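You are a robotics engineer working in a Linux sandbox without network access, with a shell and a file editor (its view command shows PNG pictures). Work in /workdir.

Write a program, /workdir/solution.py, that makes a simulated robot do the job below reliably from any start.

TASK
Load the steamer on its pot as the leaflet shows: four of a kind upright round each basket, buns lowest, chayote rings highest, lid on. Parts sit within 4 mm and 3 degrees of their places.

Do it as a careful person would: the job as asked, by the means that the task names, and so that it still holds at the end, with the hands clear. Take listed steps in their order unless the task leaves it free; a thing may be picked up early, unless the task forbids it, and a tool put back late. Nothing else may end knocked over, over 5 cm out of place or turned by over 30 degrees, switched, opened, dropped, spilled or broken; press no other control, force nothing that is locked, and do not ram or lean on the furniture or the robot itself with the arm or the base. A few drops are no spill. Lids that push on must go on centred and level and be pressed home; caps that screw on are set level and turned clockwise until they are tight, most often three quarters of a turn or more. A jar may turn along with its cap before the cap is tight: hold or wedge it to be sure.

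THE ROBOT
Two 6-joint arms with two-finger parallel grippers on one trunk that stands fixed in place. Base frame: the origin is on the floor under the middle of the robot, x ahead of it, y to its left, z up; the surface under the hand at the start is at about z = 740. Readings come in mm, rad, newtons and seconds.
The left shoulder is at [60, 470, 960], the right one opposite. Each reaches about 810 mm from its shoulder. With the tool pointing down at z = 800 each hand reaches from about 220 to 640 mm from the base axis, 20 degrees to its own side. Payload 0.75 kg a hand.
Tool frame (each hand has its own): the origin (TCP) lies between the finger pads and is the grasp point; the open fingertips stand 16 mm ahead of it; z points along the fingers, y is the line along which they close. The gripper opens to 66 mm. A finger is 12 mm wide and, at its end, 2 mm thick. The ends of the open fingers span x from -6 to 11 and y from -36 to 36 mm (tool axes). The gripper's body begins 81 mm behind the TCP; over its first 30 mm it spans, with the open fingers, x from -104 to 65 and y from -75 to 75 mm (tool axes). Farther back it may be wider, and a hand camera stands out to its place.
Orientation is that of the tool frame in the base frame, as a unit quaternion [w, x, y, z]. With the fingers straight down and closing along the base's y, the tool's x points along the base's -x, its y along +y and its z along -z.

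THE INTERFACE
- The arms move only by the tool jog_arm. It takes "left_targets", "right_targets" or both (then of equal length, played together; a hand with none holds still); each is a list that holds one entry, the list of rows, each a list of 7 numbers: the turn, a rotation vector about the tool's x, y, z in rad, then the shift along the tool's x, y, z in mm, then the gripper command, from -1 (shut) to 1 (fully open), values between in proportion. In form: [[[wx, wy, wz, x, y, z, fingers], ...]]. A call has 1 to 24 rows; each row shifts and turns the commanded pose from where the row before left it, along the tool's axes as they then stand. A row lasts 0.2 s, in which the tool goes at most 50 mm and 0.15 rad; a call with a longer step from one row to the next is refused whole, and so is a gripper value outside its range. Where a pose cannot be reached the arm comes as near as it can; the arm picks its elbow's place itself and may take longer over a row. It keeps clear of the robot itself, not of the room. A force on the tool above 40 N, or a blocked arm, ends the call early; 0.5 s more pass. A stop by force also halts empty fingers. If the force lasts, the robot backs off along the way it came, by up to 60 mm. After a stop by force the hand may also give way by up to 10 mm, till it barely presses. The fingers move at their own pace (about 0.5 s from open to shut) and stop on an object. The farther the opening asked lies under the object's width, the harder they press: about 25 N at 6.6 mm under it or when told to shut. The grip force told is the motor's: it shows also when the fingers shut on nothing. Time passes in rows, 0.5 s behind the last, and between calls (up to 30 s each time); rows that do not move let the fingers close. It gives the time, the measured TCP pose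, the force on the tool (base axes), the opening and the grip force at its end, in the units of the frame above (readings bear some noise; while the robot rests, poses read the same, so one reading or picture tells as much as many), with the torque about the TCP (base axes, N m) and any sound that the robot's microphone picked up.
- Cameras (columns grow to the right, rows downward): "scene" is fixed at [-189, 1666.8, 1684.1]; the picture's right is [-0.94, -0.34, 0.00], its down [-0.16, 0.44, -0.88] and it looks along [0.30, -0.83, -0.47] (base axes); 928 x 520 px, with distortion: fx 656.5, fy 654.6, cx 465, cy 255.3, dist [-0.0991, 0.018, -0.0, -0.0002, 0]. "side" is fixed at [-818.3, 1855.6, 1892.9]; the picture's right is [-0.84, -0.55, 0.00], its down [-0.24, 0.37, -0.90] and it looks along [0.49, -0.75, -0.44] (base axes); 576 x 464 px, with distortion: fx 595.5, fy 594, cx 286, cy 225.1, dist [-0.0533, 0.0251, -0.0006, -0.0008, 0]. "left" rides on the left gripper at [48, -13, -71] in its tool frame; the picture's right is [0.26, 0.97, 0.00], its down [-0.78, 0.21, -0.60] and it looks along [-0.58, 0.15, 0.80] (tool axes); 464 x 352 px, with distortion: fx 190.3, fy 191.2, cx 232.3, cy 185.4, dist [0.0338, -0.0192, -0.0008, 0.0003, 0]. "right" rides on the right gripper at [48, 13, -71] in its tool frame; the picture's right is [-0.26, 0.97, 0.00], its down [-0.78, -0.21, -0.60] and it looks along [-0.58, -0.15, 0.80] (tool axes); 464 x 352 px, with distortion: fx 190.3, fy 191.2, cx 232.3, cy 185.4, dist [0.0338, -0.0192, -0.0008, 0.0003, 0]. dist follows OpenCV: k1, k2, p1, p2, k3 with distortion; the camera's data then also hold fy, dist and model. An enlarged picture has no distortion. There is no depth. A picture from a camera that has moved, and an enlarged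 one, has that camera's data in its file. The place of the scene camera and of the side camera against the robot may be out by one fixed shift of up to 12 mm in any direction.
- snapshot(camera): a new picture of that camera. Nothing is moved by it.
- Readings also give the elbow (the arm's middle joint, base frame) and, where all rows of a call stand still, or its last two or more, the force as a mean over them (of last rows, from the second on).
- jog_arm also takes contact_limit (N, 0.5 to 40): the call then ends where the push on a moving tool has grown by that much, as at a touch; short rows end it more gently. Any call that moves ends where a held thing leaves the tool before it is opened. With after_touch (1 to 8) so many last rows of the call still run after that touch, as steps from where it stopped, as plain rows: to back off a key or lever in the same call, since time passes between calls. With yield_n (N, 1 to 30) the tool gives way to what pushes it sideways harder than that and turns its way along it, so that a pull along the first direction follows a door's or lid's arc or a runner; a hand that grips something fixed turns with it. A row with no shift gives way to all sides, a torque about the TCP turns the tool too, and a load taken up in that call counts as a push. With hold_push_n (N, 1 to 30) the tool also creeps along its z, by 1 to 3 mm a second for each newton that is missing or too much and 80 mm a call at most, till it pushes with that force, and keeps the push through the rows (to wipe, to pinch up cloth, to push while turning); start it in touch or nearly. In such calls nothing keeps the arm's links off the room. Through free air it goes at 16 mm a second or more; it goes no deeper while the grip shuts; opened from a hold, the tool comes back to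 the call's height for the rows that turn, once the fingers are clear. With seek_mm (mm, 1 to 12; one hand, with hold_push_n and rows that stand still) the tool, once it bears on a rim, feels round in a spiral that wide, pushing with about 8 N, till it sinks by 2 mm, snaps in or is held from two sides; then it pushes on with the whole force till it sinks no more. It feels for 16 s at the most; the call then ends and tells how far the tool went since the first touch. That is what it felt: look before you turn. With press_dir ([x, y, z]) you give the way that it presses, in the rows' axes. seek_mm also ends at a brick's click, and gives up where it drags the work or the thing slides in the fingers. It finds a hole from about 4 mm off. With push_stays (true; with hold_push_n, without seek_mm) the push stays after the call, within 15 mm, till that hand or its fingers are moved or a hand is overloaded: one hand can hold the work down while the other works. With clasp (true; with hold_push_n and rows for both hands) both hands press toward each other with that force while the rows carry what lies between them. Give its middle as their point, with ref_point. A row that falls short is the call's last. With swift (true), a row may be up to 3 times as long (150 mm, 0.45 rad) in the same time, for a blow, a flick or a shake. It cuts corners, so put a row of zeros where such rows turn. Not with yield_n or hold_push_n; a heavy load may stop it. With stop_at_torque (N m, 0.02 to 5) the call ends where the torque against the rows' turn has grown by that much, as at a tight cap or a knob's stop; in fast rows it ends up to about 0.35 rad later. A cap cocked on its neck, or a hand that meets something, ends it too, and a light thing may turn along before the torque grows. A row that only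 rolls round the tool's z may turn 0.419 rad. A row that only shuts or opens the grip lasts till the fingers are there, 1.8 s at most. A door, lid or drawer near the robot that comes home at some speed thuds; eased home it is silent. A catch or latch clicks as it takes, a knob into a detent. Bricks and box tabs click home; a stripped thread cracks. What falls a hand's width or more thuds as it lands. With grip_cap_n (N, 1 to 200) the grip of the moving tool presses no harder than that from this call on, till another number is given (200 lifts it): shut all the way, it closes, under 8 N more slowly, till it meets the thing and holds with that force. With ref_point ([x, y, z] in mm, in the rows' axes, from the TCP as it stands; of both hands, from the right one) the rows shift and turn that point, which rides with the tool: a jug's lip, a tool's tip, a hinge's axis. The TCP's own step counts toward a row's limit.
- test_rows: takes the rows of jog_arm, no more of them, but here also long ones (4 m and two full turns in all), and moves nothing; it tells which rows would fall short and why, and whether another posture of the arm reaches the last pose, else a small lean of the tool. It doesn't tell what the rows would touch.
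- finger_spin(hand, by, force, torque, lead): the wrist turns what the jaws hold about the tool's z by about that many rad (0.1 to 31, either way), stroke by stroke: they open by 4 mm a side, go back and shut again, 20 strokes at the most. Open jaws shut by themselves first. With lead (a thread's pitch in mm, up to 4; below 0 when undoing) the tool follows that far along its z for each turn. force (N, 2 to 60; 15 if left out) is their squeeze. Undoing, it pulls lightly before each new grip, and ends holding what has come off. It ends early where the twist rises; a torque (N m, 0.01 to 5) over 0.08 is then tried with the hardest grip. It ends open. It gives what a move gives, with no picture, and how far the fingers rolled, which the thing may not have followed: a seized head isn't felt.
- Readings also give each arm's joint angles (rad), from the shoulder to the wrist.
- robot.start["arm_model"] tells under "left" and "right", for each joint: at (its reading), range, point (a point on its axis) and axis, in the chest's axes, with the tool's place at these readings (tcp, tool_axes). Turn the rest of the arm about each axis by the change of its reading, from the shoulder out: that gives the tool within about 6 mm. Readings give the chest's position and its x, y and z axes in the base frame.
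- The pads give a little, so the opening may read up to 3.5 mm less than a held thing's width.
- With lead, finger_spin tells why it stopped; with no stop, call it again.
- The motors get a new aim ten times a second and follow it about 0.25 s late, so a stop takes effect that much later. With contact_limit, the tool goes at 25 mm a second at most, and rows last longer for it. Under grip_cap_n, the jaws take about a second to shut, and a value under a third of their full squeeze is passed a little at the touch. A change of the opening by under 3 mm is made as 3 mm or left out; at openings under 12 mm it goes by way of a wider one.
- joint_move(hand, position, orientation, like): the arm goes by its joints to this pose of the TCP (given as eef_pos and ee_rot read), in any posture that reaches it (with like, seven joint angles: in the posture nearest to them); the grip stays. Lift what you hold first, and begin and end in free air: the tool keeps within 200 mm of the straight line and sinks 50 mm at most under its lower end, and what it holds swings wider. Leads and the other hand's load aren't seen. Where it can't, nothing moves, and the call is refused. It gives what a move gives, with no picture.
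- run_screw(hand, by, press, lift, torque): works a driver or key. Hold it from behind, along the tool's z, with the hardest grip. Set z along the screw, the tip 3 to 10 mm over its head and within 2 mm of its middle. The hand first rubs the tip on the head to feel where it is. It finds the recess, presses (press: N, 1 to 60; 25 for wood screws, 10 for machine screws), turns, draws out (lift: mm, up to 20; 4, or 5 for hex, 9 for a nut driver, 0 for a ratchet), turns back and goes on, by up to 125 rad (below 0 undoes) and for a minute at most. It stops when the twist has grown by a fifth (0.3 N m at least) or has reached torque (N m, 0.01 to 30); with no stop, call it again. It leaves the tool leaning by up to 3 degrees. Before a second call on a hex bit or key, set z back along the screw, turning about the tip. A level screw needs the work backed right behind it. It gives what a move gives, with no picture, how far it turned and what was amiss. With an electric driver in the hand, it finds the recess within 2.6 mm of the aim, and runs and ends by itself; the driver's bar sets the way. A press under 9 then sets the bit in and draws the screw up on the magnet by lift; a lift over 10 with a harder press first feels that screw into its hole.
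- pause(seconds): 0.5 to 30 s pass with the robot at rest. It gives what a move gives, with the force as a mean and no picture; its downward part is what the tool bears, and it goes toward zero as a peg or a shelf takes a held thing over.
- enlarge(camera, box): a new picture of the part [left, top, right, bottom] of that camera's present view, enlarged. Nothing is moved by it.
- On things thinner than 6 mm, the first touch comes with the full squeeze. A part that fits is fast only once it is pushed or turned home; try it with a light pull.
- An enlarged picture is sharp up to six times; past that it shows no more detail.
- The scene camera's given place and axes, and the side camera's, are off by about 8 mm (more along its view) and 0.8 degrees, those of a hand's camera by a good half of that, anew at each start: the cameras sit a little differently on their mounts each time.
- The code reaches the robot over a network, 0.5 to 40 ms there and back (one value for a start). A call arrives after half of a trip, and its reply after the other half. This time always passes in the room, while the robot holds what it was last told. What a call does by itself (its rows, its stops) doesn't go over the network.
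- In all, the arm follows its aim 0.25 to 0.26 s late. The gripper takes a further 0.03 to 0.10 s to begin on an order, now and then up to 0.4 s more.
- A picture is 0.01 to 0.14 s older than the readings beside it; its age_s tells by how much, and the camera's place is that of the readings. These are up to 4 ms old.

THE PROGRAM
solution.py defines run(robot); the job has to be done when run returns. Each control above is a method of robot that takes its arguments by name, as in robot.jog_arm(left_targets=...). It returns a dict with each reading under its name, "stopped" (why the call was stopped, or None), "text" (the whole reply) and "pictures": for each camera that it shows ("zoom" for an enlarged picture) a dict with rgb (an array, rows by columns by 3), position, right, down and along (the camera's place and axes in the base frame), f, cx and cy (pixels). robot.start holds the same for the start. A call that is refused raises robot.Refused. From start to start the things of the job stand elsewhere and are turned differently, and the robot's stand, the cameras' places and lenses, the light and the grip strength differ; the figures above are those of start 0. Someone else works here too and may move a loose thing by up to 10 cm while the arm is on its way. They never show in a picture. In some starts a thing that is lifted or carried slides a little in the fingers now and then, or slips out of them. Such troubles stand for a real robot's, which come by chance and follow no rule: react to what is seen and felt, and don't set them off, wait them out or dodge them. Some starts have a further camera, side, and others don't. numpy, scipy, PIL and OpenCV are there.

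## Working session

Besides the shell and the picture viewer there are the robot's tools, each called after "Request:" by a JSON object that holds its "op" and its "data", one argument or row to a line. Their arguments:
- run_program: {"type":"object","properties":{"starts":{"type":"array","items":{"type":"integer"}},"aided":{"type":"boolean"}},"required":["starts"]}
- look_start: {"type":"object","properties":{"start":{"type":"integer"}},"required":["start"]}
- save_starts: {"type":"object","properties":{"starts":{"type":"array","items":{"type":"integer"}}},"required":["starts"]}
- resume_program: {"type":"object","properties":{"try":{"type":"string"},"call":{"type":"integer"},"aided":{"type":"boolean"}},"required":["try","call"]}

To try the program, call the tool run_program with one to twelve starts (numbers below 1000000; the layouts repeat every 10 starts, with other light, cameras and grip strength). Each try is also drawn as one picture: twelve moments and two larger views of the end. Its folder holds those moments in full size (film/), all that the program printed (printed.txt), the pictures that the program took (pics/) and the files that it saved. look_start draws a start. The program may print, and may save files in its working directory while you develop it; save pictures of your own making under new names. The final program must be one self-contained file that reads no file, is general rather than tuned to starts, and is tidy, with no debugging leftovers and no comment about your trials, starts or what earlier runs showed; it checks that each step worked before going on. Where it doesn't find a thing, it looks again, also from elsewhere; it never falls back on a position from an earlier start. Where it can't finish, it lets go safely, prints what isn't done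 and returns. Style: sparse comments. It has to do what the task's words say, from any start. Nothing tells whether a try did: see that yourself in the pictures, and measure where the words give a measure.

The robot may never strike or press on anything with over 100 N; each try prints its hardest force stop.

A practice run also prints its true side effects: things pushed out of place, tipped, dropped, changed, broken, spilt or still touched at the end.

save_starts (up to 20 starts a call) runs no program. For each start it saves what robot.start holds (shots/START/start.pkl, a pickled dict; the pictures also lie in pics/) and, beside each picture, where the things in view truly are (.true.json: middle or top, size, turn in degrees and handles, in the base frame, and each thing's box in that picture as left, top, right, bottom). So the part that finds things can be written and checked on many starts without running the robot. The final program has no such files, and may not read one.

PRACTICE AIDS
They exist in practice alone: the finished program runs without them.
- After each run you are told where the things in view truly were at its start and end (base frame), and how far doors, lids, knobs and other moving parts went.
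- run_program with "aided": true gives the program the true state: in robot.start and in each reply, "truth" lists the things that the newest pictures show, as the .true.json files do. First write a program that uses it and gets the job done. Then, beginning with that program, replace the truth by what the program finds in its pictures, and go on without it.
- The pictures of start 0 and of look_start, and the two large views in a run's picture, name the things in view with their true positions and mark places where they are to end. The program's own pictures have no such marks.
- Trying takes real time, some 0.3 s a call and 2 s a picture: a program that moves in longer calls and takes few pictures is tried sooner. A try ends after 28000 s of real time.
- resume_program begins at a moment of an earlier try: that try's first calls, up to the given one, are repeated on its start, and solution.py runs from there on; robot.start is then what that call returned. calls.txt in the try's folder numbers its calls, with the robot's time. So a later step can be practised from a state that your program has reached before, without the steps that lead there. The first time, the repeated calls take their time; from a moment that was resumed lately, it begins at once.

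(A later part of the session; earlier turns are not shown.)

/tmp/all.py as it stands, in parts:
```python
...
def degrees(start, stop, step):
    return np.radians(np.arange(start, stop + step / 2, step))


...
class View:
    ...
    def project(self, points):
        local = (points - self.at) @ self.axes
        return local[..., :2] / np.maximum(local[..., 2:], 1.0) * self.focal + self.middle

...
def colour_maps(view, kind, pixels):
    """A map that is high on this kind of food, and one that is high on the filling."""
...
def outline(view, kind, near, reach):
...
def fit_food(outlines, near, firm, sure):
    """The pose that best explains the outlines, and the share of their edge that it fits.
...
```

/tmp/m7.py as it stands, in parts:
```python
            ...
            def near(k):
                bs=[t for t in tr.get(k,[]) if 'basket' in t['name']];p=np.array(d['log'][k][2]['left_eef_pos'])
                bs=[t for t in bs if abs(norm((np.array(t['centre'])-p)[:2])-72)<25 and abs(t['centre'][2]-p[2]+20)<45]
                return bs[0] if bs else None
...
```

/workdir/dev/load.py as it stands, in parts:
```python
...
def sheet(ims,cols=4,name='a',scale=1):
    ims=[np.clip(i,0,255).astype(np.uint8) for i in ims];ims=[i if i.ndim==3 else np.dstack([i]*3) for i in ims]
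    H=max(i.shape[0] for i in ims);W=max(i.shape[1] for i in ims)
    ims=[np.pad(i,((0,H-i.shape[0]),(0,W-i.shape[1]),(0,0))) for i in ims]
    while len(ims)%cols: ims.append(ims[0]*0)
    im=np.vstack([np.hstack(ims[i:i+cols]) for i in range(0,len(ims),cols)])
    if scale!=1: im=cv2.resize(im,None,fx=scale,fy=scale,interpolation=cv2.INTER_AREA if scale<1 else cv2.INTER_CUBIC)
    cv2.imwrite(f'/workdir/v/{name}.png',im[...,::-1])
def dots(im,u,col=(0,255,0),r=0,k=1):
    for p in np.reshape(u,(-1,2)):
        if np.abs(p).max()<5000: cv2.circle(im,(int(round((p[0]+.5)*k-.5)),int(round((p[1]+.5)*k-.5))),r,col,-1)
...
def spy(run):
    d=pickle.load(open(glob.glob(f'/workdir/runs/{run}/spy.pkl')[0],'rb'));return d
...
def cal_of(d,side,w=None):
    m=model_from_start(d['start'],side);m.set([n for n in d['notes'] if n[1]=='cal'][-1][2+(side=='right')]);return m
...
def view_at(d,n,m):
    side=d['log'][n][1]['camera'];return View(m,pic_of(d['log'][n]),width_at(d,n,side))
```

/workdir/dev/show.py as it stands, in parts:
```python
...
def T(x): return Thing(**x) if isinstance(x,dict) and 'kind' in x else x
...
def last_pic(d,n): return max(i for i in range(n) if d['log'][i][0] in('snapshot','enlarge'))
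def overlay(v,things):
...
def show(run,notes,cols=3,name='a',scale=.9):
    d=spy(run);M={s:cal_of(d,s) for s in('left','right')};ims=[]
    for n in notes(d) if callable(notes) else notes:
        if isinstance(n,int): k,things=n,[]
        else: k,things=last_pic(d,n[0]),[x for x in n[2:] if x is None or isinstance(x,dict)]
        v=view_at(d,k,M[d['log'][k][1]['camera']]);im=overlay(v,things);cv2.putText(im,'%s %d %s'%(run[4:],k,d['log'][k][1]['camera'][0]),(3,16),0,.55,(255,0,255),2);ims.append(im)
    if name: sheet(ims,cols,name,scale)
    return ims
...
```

Request:
{"op": "run_program", "data": {
  "starts": [203,170,171,172,173,174,175,176,177,178,179,183],
  "aided": true
}}

```text
start 203: the program ran to its end; ended at 1339 s after 770 calls; force stops 0; side effects: none; picture: runs/029_start203/film.png
truly, at the start (base frame, mm): small steamer pot middle [554.0, 121.0, 775.0], turned -88.0 degrees; small bamboo basket middle [441.0, 363.0, 778.0], turned -93.0 degrees; white bun middle [430.0, -171.0, 765.0], turned 2.0 degrees; white bun middle [494.0, -362.0, 755.0], turned 121.0 degrees; white bun middle [381.0, -310.0, 765.0], turned -86.0 degrees; white bun middle [437.0, -60.0, 765.0], turned 100.0 degrees; small bamboo basket middle [607.0, 355.0, 778.0], turned -68.0 degrees; yellow pork dumpling middle [334.0, -154.0, 755.0], turned -93.0 degrees; yellow pork dumpling middle [675.0, -93.0, 766.0], turned 75.0 degrees; yellow pork dumpling middle [574.0, -257.0, 766.0], turned 137.0 degrees; yellow pork dumpling middle [397.0, -1.0, 756.0], turned -97.0 degrees; small bamboo basket middle [438.0, 597.0, 778.0], turned 177.0 degrees; stuffed chayote ring middle [511.0, -282.0, 763.0], turned -133.0 degrees; stuffed chayote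 ring middle [528.0, -182.0, 763.0], turned -102.0 degrees; stuffed chayote ring middle [686.0, -199.0, 763.0], turned 76.0 degrees; stuffed chayote ring middle [644.0, -301.0, 763.0], turned 155.0 degrees
truly, at the end (base frame, mm): small steamer pot middle [554.0, 121.0, 775.0], turned -88.0 degrees; small bamboo basket middle [553.0, 121.0, 830.0], turned -87.0 degrees; white bun middle [578.0, 149.0, 829.0], turned -137.0 degrees; white bun middle [527.0, 146.0, 829.0], turned -121.0 degrees; white bun middle [528.0, 93.0, 829.0], turned -28.0 degrees; white bun middle [582.0, 96.0, 829.0], turned 117.0 degrees; small bamboo basket middle [553.0, 122.0, 878.0], turned -87.0 degrees; yellow pork dumpling middle [530.0, 95.0, 878.0], turned 7.0 degrees; yellow pork dumpling middle [527.0, 146.0, 878.0], turned -66.0 degrees; yellow pork dumpling middle [579.0, 150.0, 878.0], turned -92.0 degrees; yellow pork dumpling middle [579.0, 98.0, 878.0], turned -53.0 degrees; small bamboo basket middle [554.0, 120.0, 926.0], turned -87.0 degrees; stuffed chayote ring middle [530.0, 94.0, 923.0], turned 50.0 degrees; stuffed chayote ring middle [528.0, 146.0, 923.0], turned -73.0 degrees; stuffed chayote ring middle [582.0, 96.0, 923.0], turned 124.0 degrees; stuffed chayote ring middle [580.0, 148.0, 923.0], turned -58.0 degrees
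T 170 the place for putting food down is taken
T 253 a bun has been moved
The steamer is loaded.

start 170: the program ran to its end; ended at 1240 s after 698 calls; force stops 0; side effects: none; picture: runs/029_start170/film.png
truly, at the start (base frame, mm): small steamer pot middle [466.0, 77.0, 775.0], turned -11.0 degrees; small bamboo basket middle [334.0, 336.0, 778.0], turned -91.0 degrees; white bun middle [497.0, -170.0, 765.0], turned -8.0 degrees; white bun middle [281.0, -222.0, 765.0], turned 173.0 degrees; white bun middle [612.0, -219.0, 755.0], turned 43.0 degrees; white bun middle [439.0, -378.0, 765.0], turned 111.0 degrees; small bamboo basket middle [500.0, 333.0, 778.0], turned -66.0 degrees; yellow pork dumpling middle [570.0, -282.0, 766.0], turned 102.0 degrees; yellow pork dumpling middle [488.0, -292.0, 766.0], turned 87.0 degrees; yellow pork dumpling middle [351.0, -378.0, 766.0], turned 96.0 degrees; yellow pork dumpling middle [536.0, -364.0, 766.0], turned -62.0 degrees; small bamboo basket middle [336.0, 502.0, 778.0], turned -41.0 degrees; stuffed chayote ring middle [464.0, -73.0, 763.0], turned 30.0 degrees; stuffed chayote ring middle [284.0, -98.0, 763.0], turned -69.0 degrees; stuffed chayote ring middle [343.0, -181.0, 763.0], turned -39.0 degrees; stuffed chayote ring middle [278.0, -407.0, 758.0], turned 35.0 degrees
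truly, at the end (base frame, mm): small steamer pot middle [466.0, 77.0, 775.0], turned -11.0 degrees; small bamboo basket middle [465.0, 77.0, 830.0], turned -11.0 degrees; white bun middle [497.0, 96.0, 829.0], turned -166.0 degrees; white bun middle [486.0, 47.0, 829.0], turned 172.0 degrees; white bun middle [445.0, 107.0, 829.0], turned 170.0 degrees; white bun middle [435.0, 56.0, 829.0], turned 22.0 degrees; small bamboo basket middle [465.0, 77.0, 878.0], turned 169.0 degrees; yellow pork dumpling middle [497.0, 97.0, 878.0], turned -47.0 degrees; yellow pork dumpling middle [487.0, 47.0, 878.0], turned 92.0 degrees; yellow pork dumpling middle [435.0, 57.0, 878.0], turned 133.0 degrees; yellow pork dumpling middle [445.0, 108.0, 878.0], turned -123.0 degrees; small bamboo basket middle [465.0, 77.0, 926.0], turned -11.0 degrees; stuffed chayote ring middle [436.0, 56.0, 923.0], turned 104.0 degrees; stuffed chayote ring middle [496.0, 97.0, 923.0], turned 81.0 degrees; stuffed chayote ring middle [486.0, 48.0, 923.0], turned -69.0 degrees; stuffed chayote ring middle [446.0, 109.0, 923.0], turned 64.0 degrees
The steamer is loaded.

start 171: the program ran to its end; ended at 1300 s after 737 calls; force stops 0; side effects: none; picture: runs/029_start171/film.png
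truly, at the start (base frame, mm): small steamer pot middle [481.0, 23.0, 775.0], turned -91.0 degrees; small bamboo basket middle [341.0, 272.0, 778.0], turned -95.0 degrees; white bun middle [285.0, -293.0, 765.0], turned 163.0 degrees; white bun middle [329.0, -111.0, 765.0], turned -103.0 degrees; white bun middle [367.0, -305.0, 765.0], turned -165.0 degrees; white bun middle [374.0, -429.0, 765.0], turned 20.0 degrees; small bamboo basket middle [506.0, 259.0, 778.0], turned -70.0 degrees; yellow pork dumpling middle [580.0, -348.0, 766.0], turned 34.0 degrees; yellow pork dumpling middle [447.0, -401.0, 766.0], turned 78.0 degrees; yellow pork dumpling middle [566.0, -262.0, 766.0], turned -92.0 degrees; yellow pork dumpling middle [512.0, -226.0, 766.0], turned -78.0 degrees; small bamboo basket middle [354.0, 437.0, 778.0], turned -45.0 degrees; stuffed chayote ring middle [417.0, -164.0, 763.0], turned -110.0 degrees; stuffed chayote ring middle [342.0, -367.0, 763.0], turned 104.0 degrees; stuffed chayote ring middle [260.0, -379.0, 759.0], turned 135.0 degrees; stuffed chayote ring middle [558.0, -148.0, 763.0], turned 55.0 degrees
truly, at the end (base frame, mm): small steamer pot middle [481.0, 23.0, 775.0], turned -91.0 degrees; small bamboo basket middle [481.0, 23.0, 830.0], turned 90.0 degrees; white bun middle [507.0, 48.0, 829.0], turned -56.0 degrees; white bun middle [508.0, -4.0, 829.0], turned -63.0 degrees; white bun middle [455.0, -3.0, 829.0], turned 65.0 degrees; white bun middle [455.0, 50.0, 829.0], turned -59.0 degrees; small bamboo basket middle [481.0, 23.0, 878.0], turned 90.0 degrees; yellow pork dumpling middle [454.0, 49.0, 878.0], turned 30.0 degrees; yellow pork dumpling middle [507.0, 48.0, 878.0], turned -94.0 degrees; yellow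 pork dumpling middle [454.0, -3.0, 878.0], turned -20.0 degrees; yellow pork dumpling middle [508.0, -5.0, 878.0], turned 69.0 degrees; small bamboo basket middle [480.0, 22.0, 926.0], turned 90.0 degrees; stuffed chayote ring middle [454.0, 49.0, 923.0], turned -109.0 degrees; stuffed chayote ring middle [507.0, 48.0, 923.0], turned -89.0 degrees; stuffed chayote ring middle [455.0, -3.0, 923.0], turned 65.0 degrees; stuffed chayote ring middle [506.0, -4.0, 923.0], turned 26.0 degrees
The steamer is loaded.

start 172: the program ran to its end; ended at 1403 s after 800 calls; force stops 0; side effects: none; picture: runs/029_start172/film.png
truly, at the start (base frame, mm): small steamer pot middle [508.0, 93.0, 775.0], turned -107.0 degrees; small bamboo basket middle [380.0, 347.0, 778.0], turned -93.0 degrees; white bun middle [430.0, -93.0, 765.0], turned -92.0 degrees; white bun middle [331.0, -317.0, 765.0], turned 137.0 degrees; white bun middle [627.0, -210.0, 765.0], turned 148.0 degrees; white bun middle [365.0, -392.0, 759.0], turned -112.0 degrees; small bamboo basket middle [546.0, 339.0, 778.0], turned -68.0 degrees; yellow pork dumpling middle [335.0, -255.0, 766.0], turned 37.0 degrees; yellow pork dumpling middle [457.0, -365.0, 766.0], turned 83.0 degrees; yellow pork dumpling middle [431.0, -218.0, 766.0], turned 102.0 degrees; yellow pork dumpling middle [541.0, -198.0, 766.0], turned 34.0 degrees; small bamboo basket middle [347.0, 514.0, 778.0], turned 86.0 degrees; stuffed chayote ring middle [652.0, -288.0, 758.0], turned -57.0 degrees; stuffed chayote ring middle [324.0, -189.0, 763.0], turned 45.0 degrees; stuffed chayote ring middle [551.0, -336.0, 763.0], turned 97.0 degrees; stuffed chayote ring middle [483.0, -91.0, 763.0], turned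 79.0 degrees
truly, at the end (base frame, mm): small steamer pot middle [508.0, 93.0, 775.0], turned -107.0 degrees; small bamboo basket middle [508.0, 94.0, 830.0], turned 73.0 degrees; white bun middle [523.0, 60.0, 829.0], turned -118.0 degrees; white bun middle [540.0, 112.0, 829.0], turned -19.0 degrees; white bun middle [476.0, 77.0, 829.0], turned 49.0 degrees; white bun middle [490.0, 127.0, 829.0], turned 40.0 degrees; small bamboo basket middle [508.0, 95.0, 878.0], turned -107.0 degrees; yellow pork dumpling middle [476.0, 76.0, 878.0], turned -4.0 degrees; yellow pork dumpling middle [490.0, 126.0, 878.0], turned 23.0 degrees; yellow pork dumpling middle [524.0, 63.0, 878.0], turned -152.0 degrees; yellow pork dumpling middle [540.0, 111.0, 878.0], turned 95.0 degrees; small bamboo basket middle [509.0, 96.0, 926.0], turned -106.0 degrees; stuffed chayote ring middle [490.0, 128.0, 923.0], turned -97.0 degrees; stuffed chayote ring middle [525.0, 64.0, 923.0], turned 63.0 degrees; stuffed chayote ring middle [540.0, 113.0, 923.0], turned -113.0 degrees; stuffed chayote ring middle [476.0, 78.0, 923.0], turned 132.0 degrees
T 239 the right arm was stopped in row 4 (right hand): the held thing left the tool; the command
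A bun has slipped out of the right hand.
The steamer is loaded.

start 173: the program ran to its end; ended at 1453 s after 879 calls; force stops 0; side effects: none; picture: runs/029_start173/film.png
truly, at the start (base frame, mm): small steamer pot middle [554.0, 121.0, 775.0], turned -88.0 degrees; small bamboo basket middle [441.0, 363.0, 778.0], turned -93.0 degrees; white bun middle [430.0, -171.0, 765.0], turned 2.0 degrees; white bun middle [494.0, -362.0, 755.0], turned 121.0 degrees; white bun middle [381.0, -310.0, 765.0], turned -86.0 degrees; white bun middle [437.0, -60.0, 765.0], turned 100.0 degrees; small bamboo basket middle [607.0, 355.0, 778.0], turned -68.0 degrees; yellow pork dumpling middle [334.0, -154.0, 755.0], turned -93.0 degrees; yellow pork dumpling middle [675.0, -93.0, 766.0], turned 75.0 degrees; yellow pork dumpling middle [574.0, -257.0, 766.0], turned 137.0 degrees; yellow pork dumpling middle [397.0, -1.0, 756.0], turned -97.0 degrees; small bamboo basket middle [438.0, 597.0, 778.0], turned 177.0 degrees; stuffed chayote ring middle [511.0, -282.0, 763.0], turned -133.0 degrees; stuffed chayote ring middle [528.0, -182.0, 763.0], turned -102.0 degrees; stuffed chayote ring middle [686.0, -199.0, 763.0], turned 76.0 degrees; stuffed chayote ring middle [644.0, -301.0, 763.0], turned 155.0 degrees
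truly, at the end (base frame, mm): small steamer pot middle [554.0, 121.0, 775.0], turned -88.0 degrees; small bamboo basket middle [555.0, 120.0, 830.0], turned 93.0 degrees; white bun middle [528.0, 93.0, 829.0], turned -174.0 degrees; white bun middle [527.0, 145.0, 829.0], turned -27.0 degrees; white bun middle [579.0, 148.0, 829.0], turned -133.0 degrees; white bun middle [581.0, 95.0, 829.0], turned 117.0 degrees; small bamboo basket middle [553.0, 120.0, 878.0], turned -87.0 degrees; yellow pork dumpling middle [578.0, 148.0, 878.0], turned -158.0 degrees; yellow pork dumpling middle [527.0, 145.0, 878.0], turned 142.0 degrees; yellow pork dumpling middle [581.0, 95.0, 878.0], turned -72.0 degrees; small bamboo basket middle [553.0, 120.0, 926.0], turned -88.0 degrees; stuffed chayote ring middle [579.0, 148.0, 923.0], turned -172.0 degrees; stuffed chayote ring middle [527.0, 146.0, 923.0], turned 78.0 degrees; stuffed chayote ring middle [582.0, 95.0, 923.0], turned 85.0 degrees; stuffed chayote ring middle [530.0, 93.0, 923.0], turned 113.0 degrees; woven steamer lid middle [555.0, 120.0, 970.0], turned 92.0 degrees
T 77 a basket is not where it was
T 80 a basket has been moved
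T 232 a bun is not where it was
T 567 the basket does not sit right
The steamer is loaded.

start 174: the program ran to its end; ended at 1239 s after 674 calls; force stops 0; side effects: none; picture: runs/029_start174/film.png
truly, at the start (base frame, mm): small steamer pot middle [481.0, 135.0, 775.0], turned 76.0 degrees; small bamboo basket middle [351.0, 384.0, 778.0], turned -92.0 degrees; white bun middle [292.0, -116.0, 765.0], turned 166.0 degrees; white bun middle [281.0, -46.0, 765.0], turned -158.0 degrees; white bun middle [323.0, -175.0, 765.0], turned 37.0 degrees; white bun middle [630.0, -95.0, 753.0], turned 115.0 degrees; small bamboo basket middle [517.0, 379.0, 778.0], turned -67.0 degrees; yellow pork dumpling middle [447.0, -21.0, 766.0], turned 92.0 degrees; yellow pork dumpling middle [284.0, -252.0, 766.0], turned 152.0 degrees; yellow pork dumpling middle [497.0, -375.0, 755.0], turned -174.0 degrees; yellow pork dumpling middle [523.0, -165.0, 766.0], turned 77.0 degrees; small bamboo basket middle [356.0, 550.0, 778.0], turned -42.0 degrees; stuffed chayote ring middle [420.0, -105.0, 763.0], turned 104.0 degrees; stuffed chayote ring middle [355.0, -291.0, 763.0], turned -93.0 degrees; stuffed chayote ring middle [610.0, -216.0, 753.0], turned 74.0 degrees; stuffed chayote ring middle [425.0, -176.0, 763.0], turned 172.0 degrees
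truly, at the end (base frame, mm): small steamer pot middle [481.0, 135.0, 775.0], turned 76.0 degrees; small bamboo basket middle [480.0, 134.0, 830.0], turned 76.0 degrees; white bun middle [500.0, 102.0, 829.0], turned -174.0 degrees; white bun middle [461.0, 166.0, 829.0], turned 122.0 degrees; white bun middle [512.0, 154.0, 829.0], turned -114.0 degrees; white bun middle [448.0, 115.0, 829.0], turned -155.0 degrees; small bamboo basket middle [480.0, 134.0, 878.0], turned 76.0 degrees; yellow pork dumpling middle [499.0, 102.0, 878.0], turned 30.0 degrees; yellow pork dumpling middle [462.0, 167.0, 878.0], turned 92.0 degrees; yellow pork dumpling middle [448.0, 114.0, 878.0], turned 19.0 degrees; yellow pork dumpling middle [512.0, 155.0, 878.0], turned -93.0 degrees; small bamboo basket middle [481.0, 135.0, 926.0], turned -104.0 degrees; stuffed chayote ring middle [500.0, 103.0, 923.0], turned 105.0 degrees; stuffed chayote ring middle [448.0, 116.0, 923.0], turned -63.0 degrees; stuffed chayote ring middle [513.0, 155.0, 923.0], turned -28.0 degrees; woven steamer lid middle [480.0, 137.0, 970.0], turned -14.0 degrees
The steamer is loaded.

start 175: the program ran to its end; ended at 1428 s after 778 calls; force stops 0; side effects: none; picture: runs/029_start175/film.png
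truly, at the start (base frame, mm): small steamer pot middle [493.0, 39.0, 775.0], turned -173.0 degrees; small bamboo basket middle [398.0, 280.0, 778.0], turned -91.0 degrees; white bun middle [507.0, -159.0, 765.0], turned -1.0 degrees; white bun middle [326.0, -461.0, 755.0], turned -33.0 degrees; white bun middle [623.0, -200.0, 765.0], turned 142.0 degrees; white bun middle [457.0, -429.0, 765.0], turned -151.0 degrees; small bamboo basket middle [564.0, 276.0, 778.0], turned -66.0 degrees; yellow pork dumpling middle [345.0, -343.0, 766.0], turned -171.0 degrees; yellow pork dumpling middle [466.0, -371.0, 766.0], turned 128.0 degrees; yellow pork dumpling middle [332.0, -76.0, 755.0], turned -10.0 degrees; yellow pork dumpling middle [324.0, -280.0, 766.0], turned -169.0 degrees; small bamboo basket middle [402.0, 446.0, 778.0], turned -41.0 degrees; stuffed chayote ring middle [675.0, -264.0, 757.0], turned 91.0 degrees; stuffed chayote ring middle [345.0, -163.0, 763.0], turned 108.0 degrees; stuffed chayote ring middle [617.0, -424.0, 763.0], turned 95.0 degrees; stuffed chayote ring middle [585.0, -307.0, 763.0], turned -19.0 degrees
truly, at the end (base frame, mm): small steamer pot middle [493.0, 39.0, 775.0], turned -173.0 degrees; small bamboo basket middle [494.0, 38.0, 830.0], turned -172.0 degrees; white bun middle [522.0, 15.0, 829.0], turned -175.0 degrees; white bun middle [471.0, 8.0, 829.0], turned 107.0 degrees; white bun middle [516.0, 67.0, 829.0], turned 123.0 degrees; white bun middle [465.0, 60.0, 829.0], turned 174.0 degrees; small bamboo basket middle [492.0, 39.0, 878.0], turned 7.0 degrees; yellow pork dumpling middle [516.0, 68.0, 878.0], turned 8.0 degrees; yellow pork dumpling middle [464.0, 61.0, 878.0], turned 90.0 degrees; yellow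 pork dumpling middle [521.0, 15.0, 878.0], turned -164.0 degrees; yellow pork dumpling middle [470.0, 9.0, 878.0], turned -91.0 degrees; small bamboo basket middle [493.0, 37.0, 926.0], turned -173.0 degrees; stuffed chayote ring middle [515.0, 68.0, 923.0], turned 168.0 degrees; stuffed chayote ring middle [522.0, 15.0, 923.0], turned 130.0 degrees; stuffed chayote ring middle [464.0, 60.0, 923.0], turned -132.0 degrees; woven steamer lid middle [493.0, 38.0, 970.0], turned -83.0 degrees
T 198 a bun is not where it was
T 206 a bun has been moved
The steamer is loaded.

start 176: the program ran to its end; ended at 1084 s after 644 calls; force stops 0; side effects: none; picture: runs/029_start176/film.png
truly, at the start (base frame, mm): small steamer pot middle [542.0, -19.0, 775.0], turned -90.0 degrees; small bamboo basket middle [387.0, 203.0, 778.0], turned -88.0 degrees; white bun middle [650.0, -438.0, 765.0], turned 86.0 degrees; white bun middle [370.0, -254.0, 765.0], turned 1.0 degrees; white bun middle [488.0, -381.0, 765.0], turned -137.0 degrees; white bun middle [543.0, -474.0, 765.0], turned 61.0 degrees; small bamboo basket middle [553.0, 208.0, 778.0], turned -63.0 degrees; yellow pork dumpling middle [332.0, -142.0, 755.0], turned 6.0 degrees; yellow pork dumpling middle [551.0, -390.0, 766.0], turned -19.0 degrees; yellow pork dumpling middle [434.0, -219.0, 766.0], turned 30.0 degrees; yellow pork dumpling middle [615.0, -529.0, 755.0], turned -5.0 degrees; small bamboo basket middle [352.0, 378.0, 778.0], turned 88.0 degrees; stuffed chayote ring middle [627.0, -356.0, 763.0], turned 58.0 degrees; stuffed chayote ring middle [337.0, -469.0, 763.0], turned 26.0 degrees; stuffed chayote ring middle [520.0, -181.0, 763.0], turned 75.0 degrees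; stuffed chayote ring middle [629.0, -214.0, 763.0], turned -159.0 degrees
truly, at the end (base frame, mm): small steamer pot middle [507.0, -39.0, 775.0], turned -92.0 degrees; small bamboo basket middle [508.0, -39.0, 830.0], turned 89.0 degrees; white bun middle [482.0, -13.0, 829.0], turned 179.0 degrees; white bun middle [534.0, -13.0, 829.0], turned -153.0 degrees; white bun middle [481.0, -66.0, 829.0], turned -99.0 degrees; white bun middle [534.0, -66.0, 829.0], turned 33.0 degrees; small bamboo basket middle [506.0, -40.0, 878.0], turned -92.0 degrees; yellow pork dumpling middle [481.0, -64.0, 878.0], turned -131.0 degrees; yellow pork dumpling middle [482.0, -12.0, 878.0], turned -150.0 degrees; yellow pork dumpling middle [533.0, -14.0, 878.0], turned 101.0 degrees; yellow pork dumpling middle [532.0, -66.0, 878.0], turned -41.0 degrees; small bamboo basket middle [506.0, -41.0, 926.0], turned -92.0 degrees; stuffed chayote ring middle [533.0, -67.0, 923.0], turned 118.0 degrees; stuffed chayote ring middle [481.0, -13.0, 923.0], turned -60.0 degrees; stuffed chayote ring middle [479.0, -65.0, 923.0], turned -63.0 degrees; stuffed chayote ring middle [534.0, -14.0, 923.0], turned -108.0 degrees
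The steamer is loaded.

start 177: the program ran to its end; ended at 669 s after 328 calls; force stops 0; side effects: none; picture: runs/029_start177/film.png
truly, at the start (base frame, mm): small steamer pot middle [389.0, 103.0, 775.0], turned -6.0 degrees; small bamboo basket middle [351.0, 358.0, 778.0], turned -94.0 degrees; white bun middle [313.0, -24.0, 765.0], turned -179.0 degrees; white bun middle [586.0, -45.0, 765.0], turned -167.0 degrees; white bun middle [375.0, -388.0, 753.0], turned -63.0 degrees; white bun middle [254.0, -181.0, 755.0], turned -139.0 degrees; small bamboo basket middle [516.0, 346.0, 778.0], turned -69.0 degrees; yellow pork dumpling middle [367.0, -173.0, 766.0], turned 28.0 degrees; yellow pork dumpling middle [420.0, -81.0, 766.0], turned 126.0 degrees; yellow pork dumpling middle [633.0, -152.0, 755.0], turned 85.0 degrees; yellow pork dumpling middle [432.0, -326.0, 766.0], turned -92.0 degrees; small bamboo basket middle [363.0, 523.0, 778.0], turned -44.0 degrees; stuffed chayote ring middle [299.0, -108.0, 763.0], turned 33.0 degrees; stuffed chayote ring middle [234.0, -344.0, 757.0], turned -94.0 degrees; stuffed chayote ring middle [462.0, -216.0, 763.0], turned -20.0 degrees; stuffed chayote ring middle [571.0, -328.0, 763.0], turned -31.0 degrees
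truly, at the end (base frame, mm): small steamer pot middle [389.0, 103.0, 775.0], turned -6.0 degrees; small bamboo basket middle [388.0, 103.0, 830.0], turned -6.0 degrees; white bun middle [412.0, 75.0, 829.0], turned 127.0 degrees; white bun middle [365.0, 131.0, 829.0], turned -80.0 degrees; white bun middle [297.0, -200.0, 763.0], turned -35.0 degrees; white bun middle [417.0, 126.0, 829.0], turned -119.0 degrees; small bamboo basket middle [516.0, 346.0, 778.0], turned -69.0 degrees; yellow pork dumpling middle [367.0, -173.0, 766.0], turned 28.0 degrees; yellow pork dumpling middle [420.0, -81.0, 766.0], turned 126.0 degrees; yellow pork dumpling middle [633.0, -152.0, 755.0], turned 85.0 degrees; yellow pork dumpling middle [432.0, -326.0, 766.0], turned -92.0 degrees; small bamboo basket middle [363.0, 523.0, 778.0], turned -44.0 degrees; stuffed chayote ring middle [299.0, -108.0, 763.0], turned 33.0 degrees; stuffed chayote ring middle [234.0, -344.0, 757.0], turned -94.0 degrees; stuffed chayote ring middle [462.0, -216.0, 763.0], turned -20.0 degrees; stuffed chayote ring middle [571.0, -328.0, 763.0], turned -31.0 degrees
T 244 the place for putting food down is taken
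T 277 a bun has been moved
T 280 a bun has been moved
T 283 a bun has been moved
T 290 a bun has been moved
T 301 a bun is not where it was
T 312 a bun is not where it was
T 317 a bun has been moved
T 322 a bun has been moved
T 327 a bun has been moved
Stopped because a bun has been moved. Not done: set four buns round it; put on the basket for the dumplings; set four dumplings round it; put on the basket for the chayotes; set four chayotes round it; put on the lid.

start 178: the program ran to its end; ended at 1712 s after 925 calls; force stops 0; side effects: none; picture: runs/029_start178/film.png
truly, at the start (base frame, mm): small steamer pot middle [474.0, 22.0, 775.0], turned -3.0 degrees; small bamboo basket middle [397.0, 238.0, 778.0], turned -96.0 degrees; white bun middle [494.0, -510.0, 755.0], turned 111.0 degrees; white bun middle [405.0, -328.0, 765.0], turned 174.0 degrees; white bun middle [339.0, -359.0, 765.0], turned -155.0 degrees; white bun middle [482.0, -395.0, 765.0], turned -47.0 degrees; small bamboo basket middle [562.0, 219.0, 778.0], turned -71.0 degrees; yellow pork dumpling middle [627.0, -246.0, 766.0], turned -131.0 degrees; yellow pork dumpling middle [562.0, -346.0, 766.0], turned -10.0 degrees; yellow pork dumpling middle [546.0, -529.0, 755.0], turned 176.0 degrees; yellow pork dumpling middle [305.0, -226.0, 756.0], turned -75.0 degrees; small bamboo basket middle [415.0, 403.0, 778.0], turned -46.0 degrees; stuffed chayote ring middle [614.0, -178.0, 763.0], turned -172.0 degrees; stuffed chayote ring middle [518.0, -232.0, 763.0], turned -179.0 degrees; stuffed chayote ring middle [308.0, -419.0, 759.0], turned -160.0 degrees; stuffed chayote ring middle [323.0, -503.0, 759.0], turned -162.0 degrees
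truly, at the end (base frame, mm): small steamer pot middle [474.0, 22.0, 775.0], turned -3.0 degrees; small bamboo basket middle [474.0, 22.0, 830.0], turned 177.0 degrees; white bun middle [449.0, 48.0, 829.0], turned -81.0 degrees; white bun middle [499.0, -8.0, 829.0], turned -126.0 degrees; white bun middle [501.0, 45.0, 829.0], turned 29.0 degrees; white bun middle [446.0, -3.0, 829.0], turned -69.0 degrees; small bamboo basket middle [473.0, 21.0, 878.0], turned 177.0 degrees; yellow pork dumpling middle [449.0, 49.0, 878.0], turned -177.0 degrees; yellow pork dumpling middle [500.0, 46.0, 878.0], turned -157.0 degrees; yellow pork dumpling middle [498.0, -7.0, 878.0], turned -25.0 degrees; yellow pork dumpling middle [446.0, -3.0, 878.0], turned 23.0 degrees; small bamboo basket middle [473.0, 21.0, 926.0], turned -3.0 degrees; stuffed chayote ring middle [157.0, 166.0, 63.0], turned 93.0 degrees; stuffed chayote ring middle [449.0, 48.0, 923.0], turned -38.0 degrees; stuffed chayote ring middle [497.0, -7.0, 923.0], turned -30.0 degrees; stuffed chayote ring middle [501.0, 46.0, 923.0], turned -60.0 degrees
T 236 a bun is not where it was
T 628 the left arm was stopped in row 7 (left hand): the held thing left the tool; the commanded
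A chayote has slipped out of the left hand.
T 643 a chayote is not where it was
T 799 no chayote was found
T 860 no chayote was found
T 922 no chayote was found
Stopped because no chayote was found. Not done: set four chayotes round it; put on the lid.

start 179: the program ran to its end; ended at 1101 s after 610 calls; force stops 0; side effects: none; picture: runs/029_start179/film.png
truly, at the start (base frame, mm): small steamer pot middle [481.0, -34.0, 775.0], turned 9.0 degrees; small bamboo basket middle [381.0, 214.0, 778.0], turned -93.0 degrees; white bun middle [292.0, -443.0, 759.0], turned 94.0 degrees; white bun middle [505.0, -493.0, 765.0], turned 9.0 degrees; white bun middle [402.0, -239.0, 765.0], turned 96.0 degrees; white bun middle [402.0, -483.0, 765.0], turned 174.0 degrees; small bamboo basket middle [547.0, 206.0, 778.0], turned -68.0 degrees; yellow pork dumpling middle [638.0, -251.0, 766.0], turned -70.0 degrees; yellow pork dumpling middle [668.0, -442.0, 755.0], turned -88.0 degrees; yellow pork dumpling middle [341.0, -503.0, 756.0], turned 160.0 degrees; yellow pork dumpling middle [489.0, -411.0, 766.0], turned -168.0 degrees; small bamboo basket middle [356.0, 455.0, 775.0], turned 3.0 degrees; stuffed chayote ring middle [652.0, -312.0, 759.0], turned 108.0 degrees; stuffed chayote ring middle [553.0, -261.0, 763.0], turned -93.0 degrees; stuffed chayote ring middle [419.0, -342.0, 763.0], turned -103.0 degrees; stuffed chayote ring middle [589.0, -495.0, 763.0], turned -177.0 degrees
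truly, at the end (base frame, mm): small steamer pot middle [481.0, -34.0, 775.0], turned 9.0 degrees; small bamboo basket middle [479.0, -34.0, 878.0], turned -172.0 degrees; white bun middle [509.0, -56.0, 829.0], turned -43.0 degrees; white bun middle [459.0, -63.0, 829.0], turned 64.0 degrees; white bun middle [502.0, -3.0, 829.0], turned -44.0 degrees; white bun middle [449.0, -13.0, 829.0], turned 104.0 degrees; small bamboo basket middle [479.0, -35.0, 926.0], turned 9.0 degrees; yellow pork dumpling middle [501.0, -3.0, 878.0], turned 24.0 degrees; yellow pork dumpling middle [457.0, -64.0, 878.0], turned -141.0 degrees; yellow pork dumpling middle [449.0, -13.0, 878.0], turned 90.0 degrees; small bamboo basket middle [480.0, -34.0, 830.0], turned 9.0 degrees; stuffed chayote ring middle [457.0, -65.0, 923.0], turned 49.0 degrees; stuffed chayote ring middle [501.0, -3.0, 923.0], turned -114.0 degrees; stuffed chayote ring middle [450.0, -13.0, 923.0], turned -177.0 degrees; stuffed chayote ring middle [510.0, -56.0, 923.0], turned -68.0 degrees; woven steamer lid middle [480.0, -34.0, 970.0], turned -81.0 degrees
T 334 a chayote was taken for something else
T 464 a chayote has been moved
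The steamer is loaded.

start 183: the program ran to its end; ended at 1263 s after 742 calls; force stops 0; side effects: none; picture: runs/029_start183/film.png
truly, at the start (base frame, mm): small steamer pot middle [554.0, 121.0, 775.0], turned -88.0 degrees; small bamboo basket middle [441.0, 363.0, 778.0], turned -93.0 degrees; white bun middle [430.0, -171.0, 765.0], turned 2.0 degrees; white bun middle [494.0, -362.0, 755.0], turned 121.0 degrees; white bun middle [381.0, -310.0, 765.0], turned -86.0 degrees; white bun middle [437.0, -60.0, 765.0], turned 100.0 degrees; small bamboo basket middle [607.0, 355.0, 778.0], turned -68.0 degrees; yellow pork dumpling middle [334.0, -154.0, 755.0], turned -93.0 degrees; yellow pork dumpling middle [675.0, -93.0, 766.0], turned 75.0 degrees; yellow pork dumpling middle [574.0, -257.0, 766.0], turned 137.0 degrees; yellow pork dumpling middle [397.0, -1.0, 756.0], turned -97.0 degrees; small bamboo basket middle [438.0, 597.0, 778.0], turned 177.0 degrees; stuffed chayote ring middle [511.0, -282.0, 763.0], turned -133.0 degrees; stuffed chayote ring middle [528.0, -182.0, 763.0], turned -102.0 degrees; stuffed chayote ring middle [686.0, -199.0, 763.0], turned 76.0 degrees; stuffed chayote ring middle [644.0, -301.0, 763.0], turned 155.0 degrees
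truly, at the end (base frame, mm): small steamer pot middle [554.0, 121.0, 775.0], turned -88.0 degrees; small bamboo basket middle [555.0, 122.0, 830.0], turned -88.0 degrees; white bun middle [582.0, 97.0, 829.0], turned -74.0 degrees; white bun middle [527.0, 146.0, 829.0], turned -129.0 degrees; white bun middle [579.0, 150.0, 829.0], turned 148.0 degrees; white bun middle [529.0, 94.0, 829.0], turned 72.0 degrees; small bamboo basket middle [554.0, 121.0, 878.0], turned -87.0 degrees; yellow pork dumpling middle [578.0, 149.0, 878.0], turned -164.0 degrees; yellow pork dumpling middle [529.0, 94.0, 878.0], turned 34.0 degrees; yellow pork dumpling middle [528.0, 146.0, 878.0], turned 141.0 degrees; yellow pork dumpling middle [581.0, 96.0, 878.0], turned -54.0 degrees; small bamboo basket middle [554.0, 121.0, 926.0], turned -87.0 degrees; stuffed chayote ring middle [530.0, 96.0, 923.0], turned 53.0 degrees; stuffed chayote ring middle [528.0, 146.0, 923.0], turned 73.0 degrees; stuffed chayote ring middle [582.0, 96.0, 923.0], turned 127.0 degrees; stuffed chayote ring middle [580.0, 149.0, 923.0], turned -61.0 degrees
The steamer is loaded.
```

```bash
cd /workdir; cat dev/show.py; cat dev/ev.py | head -70; cat > /tmp/n.py <<'EOF'
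exec(open('/workdir/dev/load.py').read())
run,a,b=sys.argv[1],int(sys.argv[2]),int(sys.argv[3])
d=spy(run)
def f(x):
    if isinstance(x,dict) and 'kind' in x: return f"<{x['kind']} {x['at'].round(1)} tilt {np.degrees(np.arccos(np.clip(x['axes'][2,2],-1,1))):.0f}>"
    if isinstance(x,(list,tuple)): return '['+' '.join(f(i) for i in x)+']'
    if isinstance(x,float): return f'{x:.2f}'
    return str(x)
for n in d['notes']:
    if a<=n[0]<=b and n[1] not in('cal','world'): print(*[f(x) for x in n])
EOF
python3 /tmp/n.py 029_start177 225 330
```

```text
exec(open('/workdir/dev/load.py').read())
def T(x): return Thing(**x) if isinstance(x,dict) and 'kind' in x else x
def fmt(x):
    x=T(x)
    if isinstance(x,Thing): return '%s%s y%.1f t%.1f'%(x.kind[:3],x.at.round(1),np.degrees(x.yaw),np.degrees(x.tilt))
    if isinstance(x,(list,tuple)): return '['+', '.join(fmt(i) for i in x)+']'
    if isinstance(x,dict): return 'grip'+str(x['p'].round())+str(x['R'][:,2].round(2))
    if isinstance(x,float): return '%.2f'%x
    return str(x)
def last_pic(d,n): return max(i for i in range(n) if d['log'][i][0] in('snapshot','enlarge'))
def overlay(v,things):
    im=v.rgb.clip(0,255).astype(np.uint8).copy()
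    for t,col in zip(things,[(255,0,0),(0,255,0),(0,0,255),(255,255,0)]):
        t=T(t)
        if not isinstance(t,Thing): continue
        if t.kind in FOODS:
            P=np.concatenate([circle(t.at+z*t.axes[:,2],r,40,t.axes[:,2]) for r,z in FOODS[t.kind].profile]);cv2.polylines(im,[cv2.convexHull(v.project(P).round().astype(np.int32))],True,col,1);dots(im,v.project(t.at+14*t.axes[:,2]),col,2)
        else: dots(im,v.project(circle(t.at,72,120,t.axes[:,2])),col,1)
    return im
def show(run,notes,cols=3,name='a',scale=.9):
    d=spy(run);M={s:cal_of(d,s) for s in('left','right')};ims=[]
    for n in notes(d) if callable(notes) else notes:
        if isinstance(n,int): k,things=n,[]
        else: k,things=last_pic(d,n[0]),[x for x in n[2:] if x is None or isinstance(x,dict)]
        v=view_at(d,k,M[d['log'][k][1]['camera']]);im=overlay(v,things);cv2.putText(im,'%s %d %s'%(run[4:],k,d['log'][k][1]['camera'][0]),(3,16),0,.55,(255,0,255),2);ims.append(im)
    if name: sheet(ims,cols,name,scale)
    return ims
def notes(run,a=0,b=1e9,skip=('cal','world')):
    for n in spy(run)['notes']:
        if a<=n[0]<=b and n[1] not in skip: print(n[0],*[fmt(x) for x in n[1:]])
if __name__=='__main__' and len(sys.argv)>1: notes(sys.argv[1],*[int(x) for x in sys.argv[2:4]])
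exec(open('/workdir/dev/show.py').read().split("if __name__")[0])
def truths(d):
    for n,(name,k,r) in enumerate(d['log']):
        if isinstance(r,dict) and r.get('truth'): yield n,(r['truth']['things'] if isinstance(r['truth'],dict) else r['truth'])
def final(d):
    st={};pot=None
    for n,tt in truths(d):
        pot=next((t for t in tt if 'pot' in t['name']),pot)
        if not pot: continue
        for t in tt:
            c=np.array(t['centre'],float);off=c-pot['centre']
            if 'pot' in t['name'] or norm(off[:2])>60: continue
            if 'basket' in t['name'] or 'lid' in t['name']:
                if min(abs(c[2]-z) for z in(830,878,926,970))<2: st['B%d'%round((c[2]-782)/48)]=(off[:2],wrap(t['yaw']-pot['yaw'],90))
            elif min(abs(c[2]-z) for z in(829,878,923))<2:
                S=37*heading(np.radians(pot['yaw'])+degrees(45,315,90))[:,:2];i=norm(S-off[:2]).argmin();st['F%d%d'%(round((c[2]-782)/48),i)]=(off[:2]-S[i],0)
    return st
if __name__=='__main__':
  for run in sorted(sum([glob.glob('/workdir/runs/'+a) for a in sys.argv[1:]],[])):
    run=run.split('/')[-1];d=spy(run);st=final(d);bel={};off=np.zeros(2);lv=0;last={}
    for i,n in enumerate(d['notes']):
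        last[n[1]]=n
        if n[1]=='done' and not (i+1<len(d['notes']) and d['notes'][i+1][1]=='T'):
            lv+=1;w=last['watch'];off=off+(w[3]['at']-w[4]['at'])[:2];bel['B%d'%lv]=(off,n[5])
    print(run,' | '.join('%s true %s %+.0f bel %s %+.1f'%(k,st[k][0].astype(int) if k in st else '?',st[k][1] if k in st else 0,bel[k][0].round(1),bel[k][1]) for k in bel))
    print('      food',*['%.1f'%norm(v[0]) for k,v in sorted(st.items()) if k[0]=='F'])
226 examine right <bun [ 361.7 -384.   762.9] tilt 0> None
230 examine right <bun [ 361.7 -384.   762.9] tilt 0> <bun [ 366.2 -390.4  754.2] tilt 132>
232 examine right <bun [ 366.2 -390.4  754.2] tilt 132> <bun [ 367.  -390.5  753.2] tilt 132>
233 aside right <bun [ 367.  -390.5  753.2] tilt 132> [ 340.34 -168.68  750.  ] -14.93 [0.   0.   0.26]
236 hover right <bun [ 367.  -390.5  753.2] tilt 132> <bun [ 367.2 -391.1  753.5] tilt 132>
239 down [ 0.33 -1.04 -0.66]
240 shut bun 31.90
244 hand <bun [ 339.9 -169.6  813.3] tilt 131> <bun [ 338.9 -169.8  812.5] tilt 75> [-1.07  0.21  0.77]
244 T 244 the place for putting food down is taken
258 examine right <bun [ 368.1 -390.6  754.5] tilt 132> <bun [ 368.5 -392.4  752.1] tilt 132>
260 examine right <bun [ 368.5 -392.4  752.1] tilt 132> <bun [ 368.2 -392.5  752.8] tilt 132>
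261 aside right <bun [ 368.2 -392.5  752.8] tilt 132> [ 288.34 -196.68  750.  ] -14.68 [0.   0.   1.34]
263 hover right <bun [ 368.2 -392.5  752.8] tilt 132> <bun [ 367.8 -391.4  753.2] tilt 132>
266 down [ 0.47 -0.95 -0.6 ]
267 shut bun 28.50
270 hand <bun [ 286.6 -197.   813.7] tilt 132> <bun [ 284.5 -193.4  813.3] tilt 60> [-4.17  0.05  0.39]
276 examine right <bun [ 287.7 -196.8  764.8] tilt 0> None
277 T 277 a bun has been moved
279 examine right <bun [ 289.8 -201.   762.5] tilt 0> None
280 T 280 a bun has been moved
282 examine right <bun [ 289.7 -200.9  762.6] tilt 0> None
283 T 283 a bun has been moved
289 examine right <bun [ 289.9 -201.2  762.6] tilt 0> None
290 T 290 a bun has been moved
294 examine right <bun [ 287.5 -198.8  762.5] tilt 0> <bun [ 290.3 -201.1  764.2] tilt 126>
297 examine right <bun [ 290.3 -201.1  764.2] tilt 126> <bun [ 289.4 -200.5  763.2] tilt 126>
298 aside right <bun [ 289.4 -200.5  763.2] tilt 126> [344.34 -56.68 750.  ] -1.22 [ 50.   -40.    36.34]
301 hover right <bun [ 289.4 -200.5  763.2] tilt 126> None
301 T 301 a bun is not where it was
305 examine right <bun [ 289.4 -200.5  763.2] tilt 126> <bun [ 288.4 -200.1  764.3] tilt 126>
308 examine right <bun [ 288.4 -200.1  764.3] tilt 126> <bun [ 288.9 -200.   763.8] tilt 126>
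309 aside right <bun [ 288.9 -200.   763.8] tilt 126> [344.34 -56.68 750.  ] -1.17 [ 50.   -40.    36.15]
312 hover right <bun [ 288.9 -200.   763.8] tilt 126> None
312 T 312 a bun is not where it was
316 examine right <bun [ 288.9 -200.   763.8] tilt 126> None
317 T 317 a bun has been moved
321 examine right <bun [ 289.8 -201.   762.9] tilt 0> None
322 T 322 a bun has been moved
326 examine right <bun [ 289.8 -200.6  762.3] tilt 0> None
327 T 327 a bun has been moved
```

```bash
cd /workdir; cat > /tmp/s1.py <<'EOF'
exec(open('/workdir/dev/show.py').read().split("if __name__")[0])
run,a,b=sys.argv[1],int(sys.argv[2]),int(sys.argv[3])
kinds=sys.argv[4].split(',') if len(sys.argv)>4 else ('examine','hover','hand')
show(run,lambda d:[n for n in d['notes'] if a<=n[0]<=b and n[1] in kinds],5,'a',.66)
EOF
python3 /tmp/s1.py 029_start177 225 330
```

```text
(no output)
```

View /workdir/v/a.png

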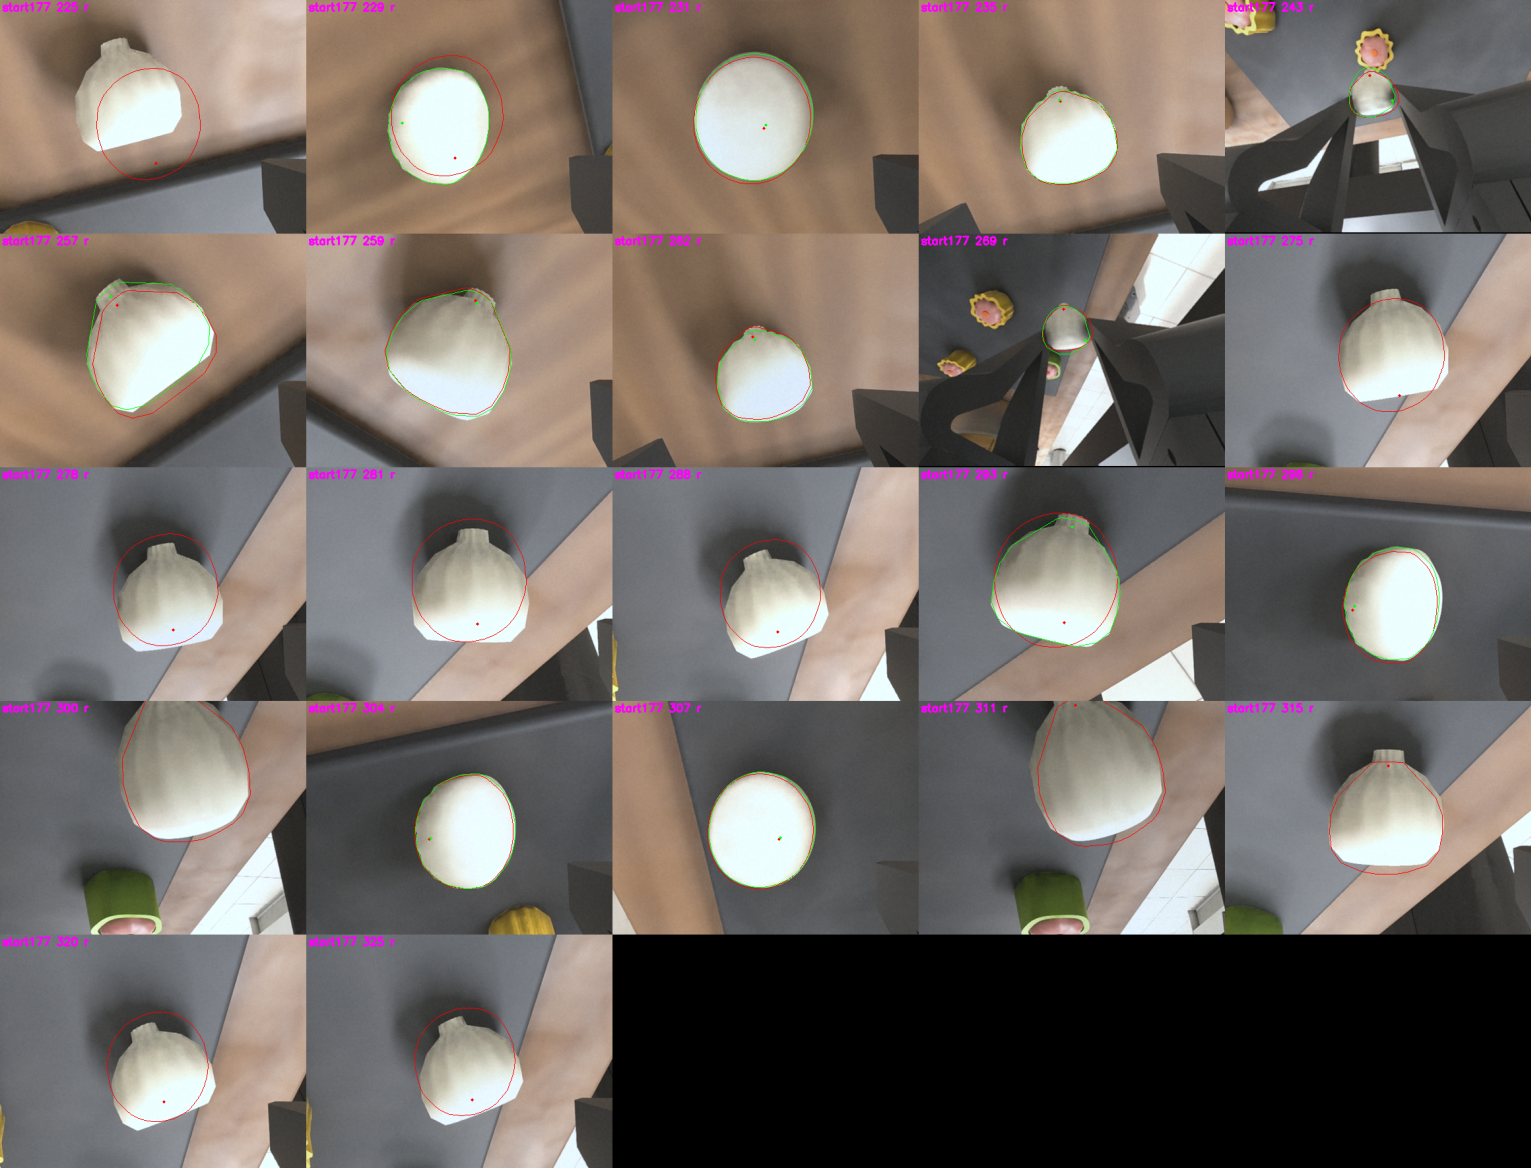

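```bash
cd /workdir; cat > /tmp/s2.py <<'EOF'
exec(open('/workdir/dev/show.py').read().split("if __name__")[0])
run,a,b=sys.argv[1],int(sys.argv[2]),int(sys.argv[3])
d=spy(run);M={s:cal_of(d,s) for s in('left','right')};ims=[]
print(M['right'].white)
for n in d['notes']:
    if a<=n[0]<=b and n[1] in('examine','hover') and n[4] is None:
        k=last_pic(d,n[0]);v=view_at(d,k,M[n[2]]);near=T(n[3])
        o=outline(v,near.kind,near.at,18)
        piece,share=fit_food([o],near,np.diag([0.02,0.02,0.15 if n[1]=='examine' else 2]),10)
        im=overlay(v,[near,piece]);dots(im,v.project(v.at+100*o.rays),(0,0,255),2);dots(im,v.project(v.at+100*o.middle),(255,0,255),3)
        cv2.putText(im,'%d %.2f %d/%d'%(k,share,len(o.rays),o.tried),(3,16),0,.55,(255,0,255),2)
        px=np.dstack(np.meshgrid(np.arange(v.size[0]),np.arange(v.size[1]))).astype(np.float32)
        body=colour_maps(v,near.kind,px)[0];body=(body-body.min())/np.ptp(body)*255
        ims+=[im,body]
sheet(ims,6,'a',.55)
EOF
python3 /tmp/s2.py 029_start177 225 330
```

```text
[0.93 1.   1.08]
```

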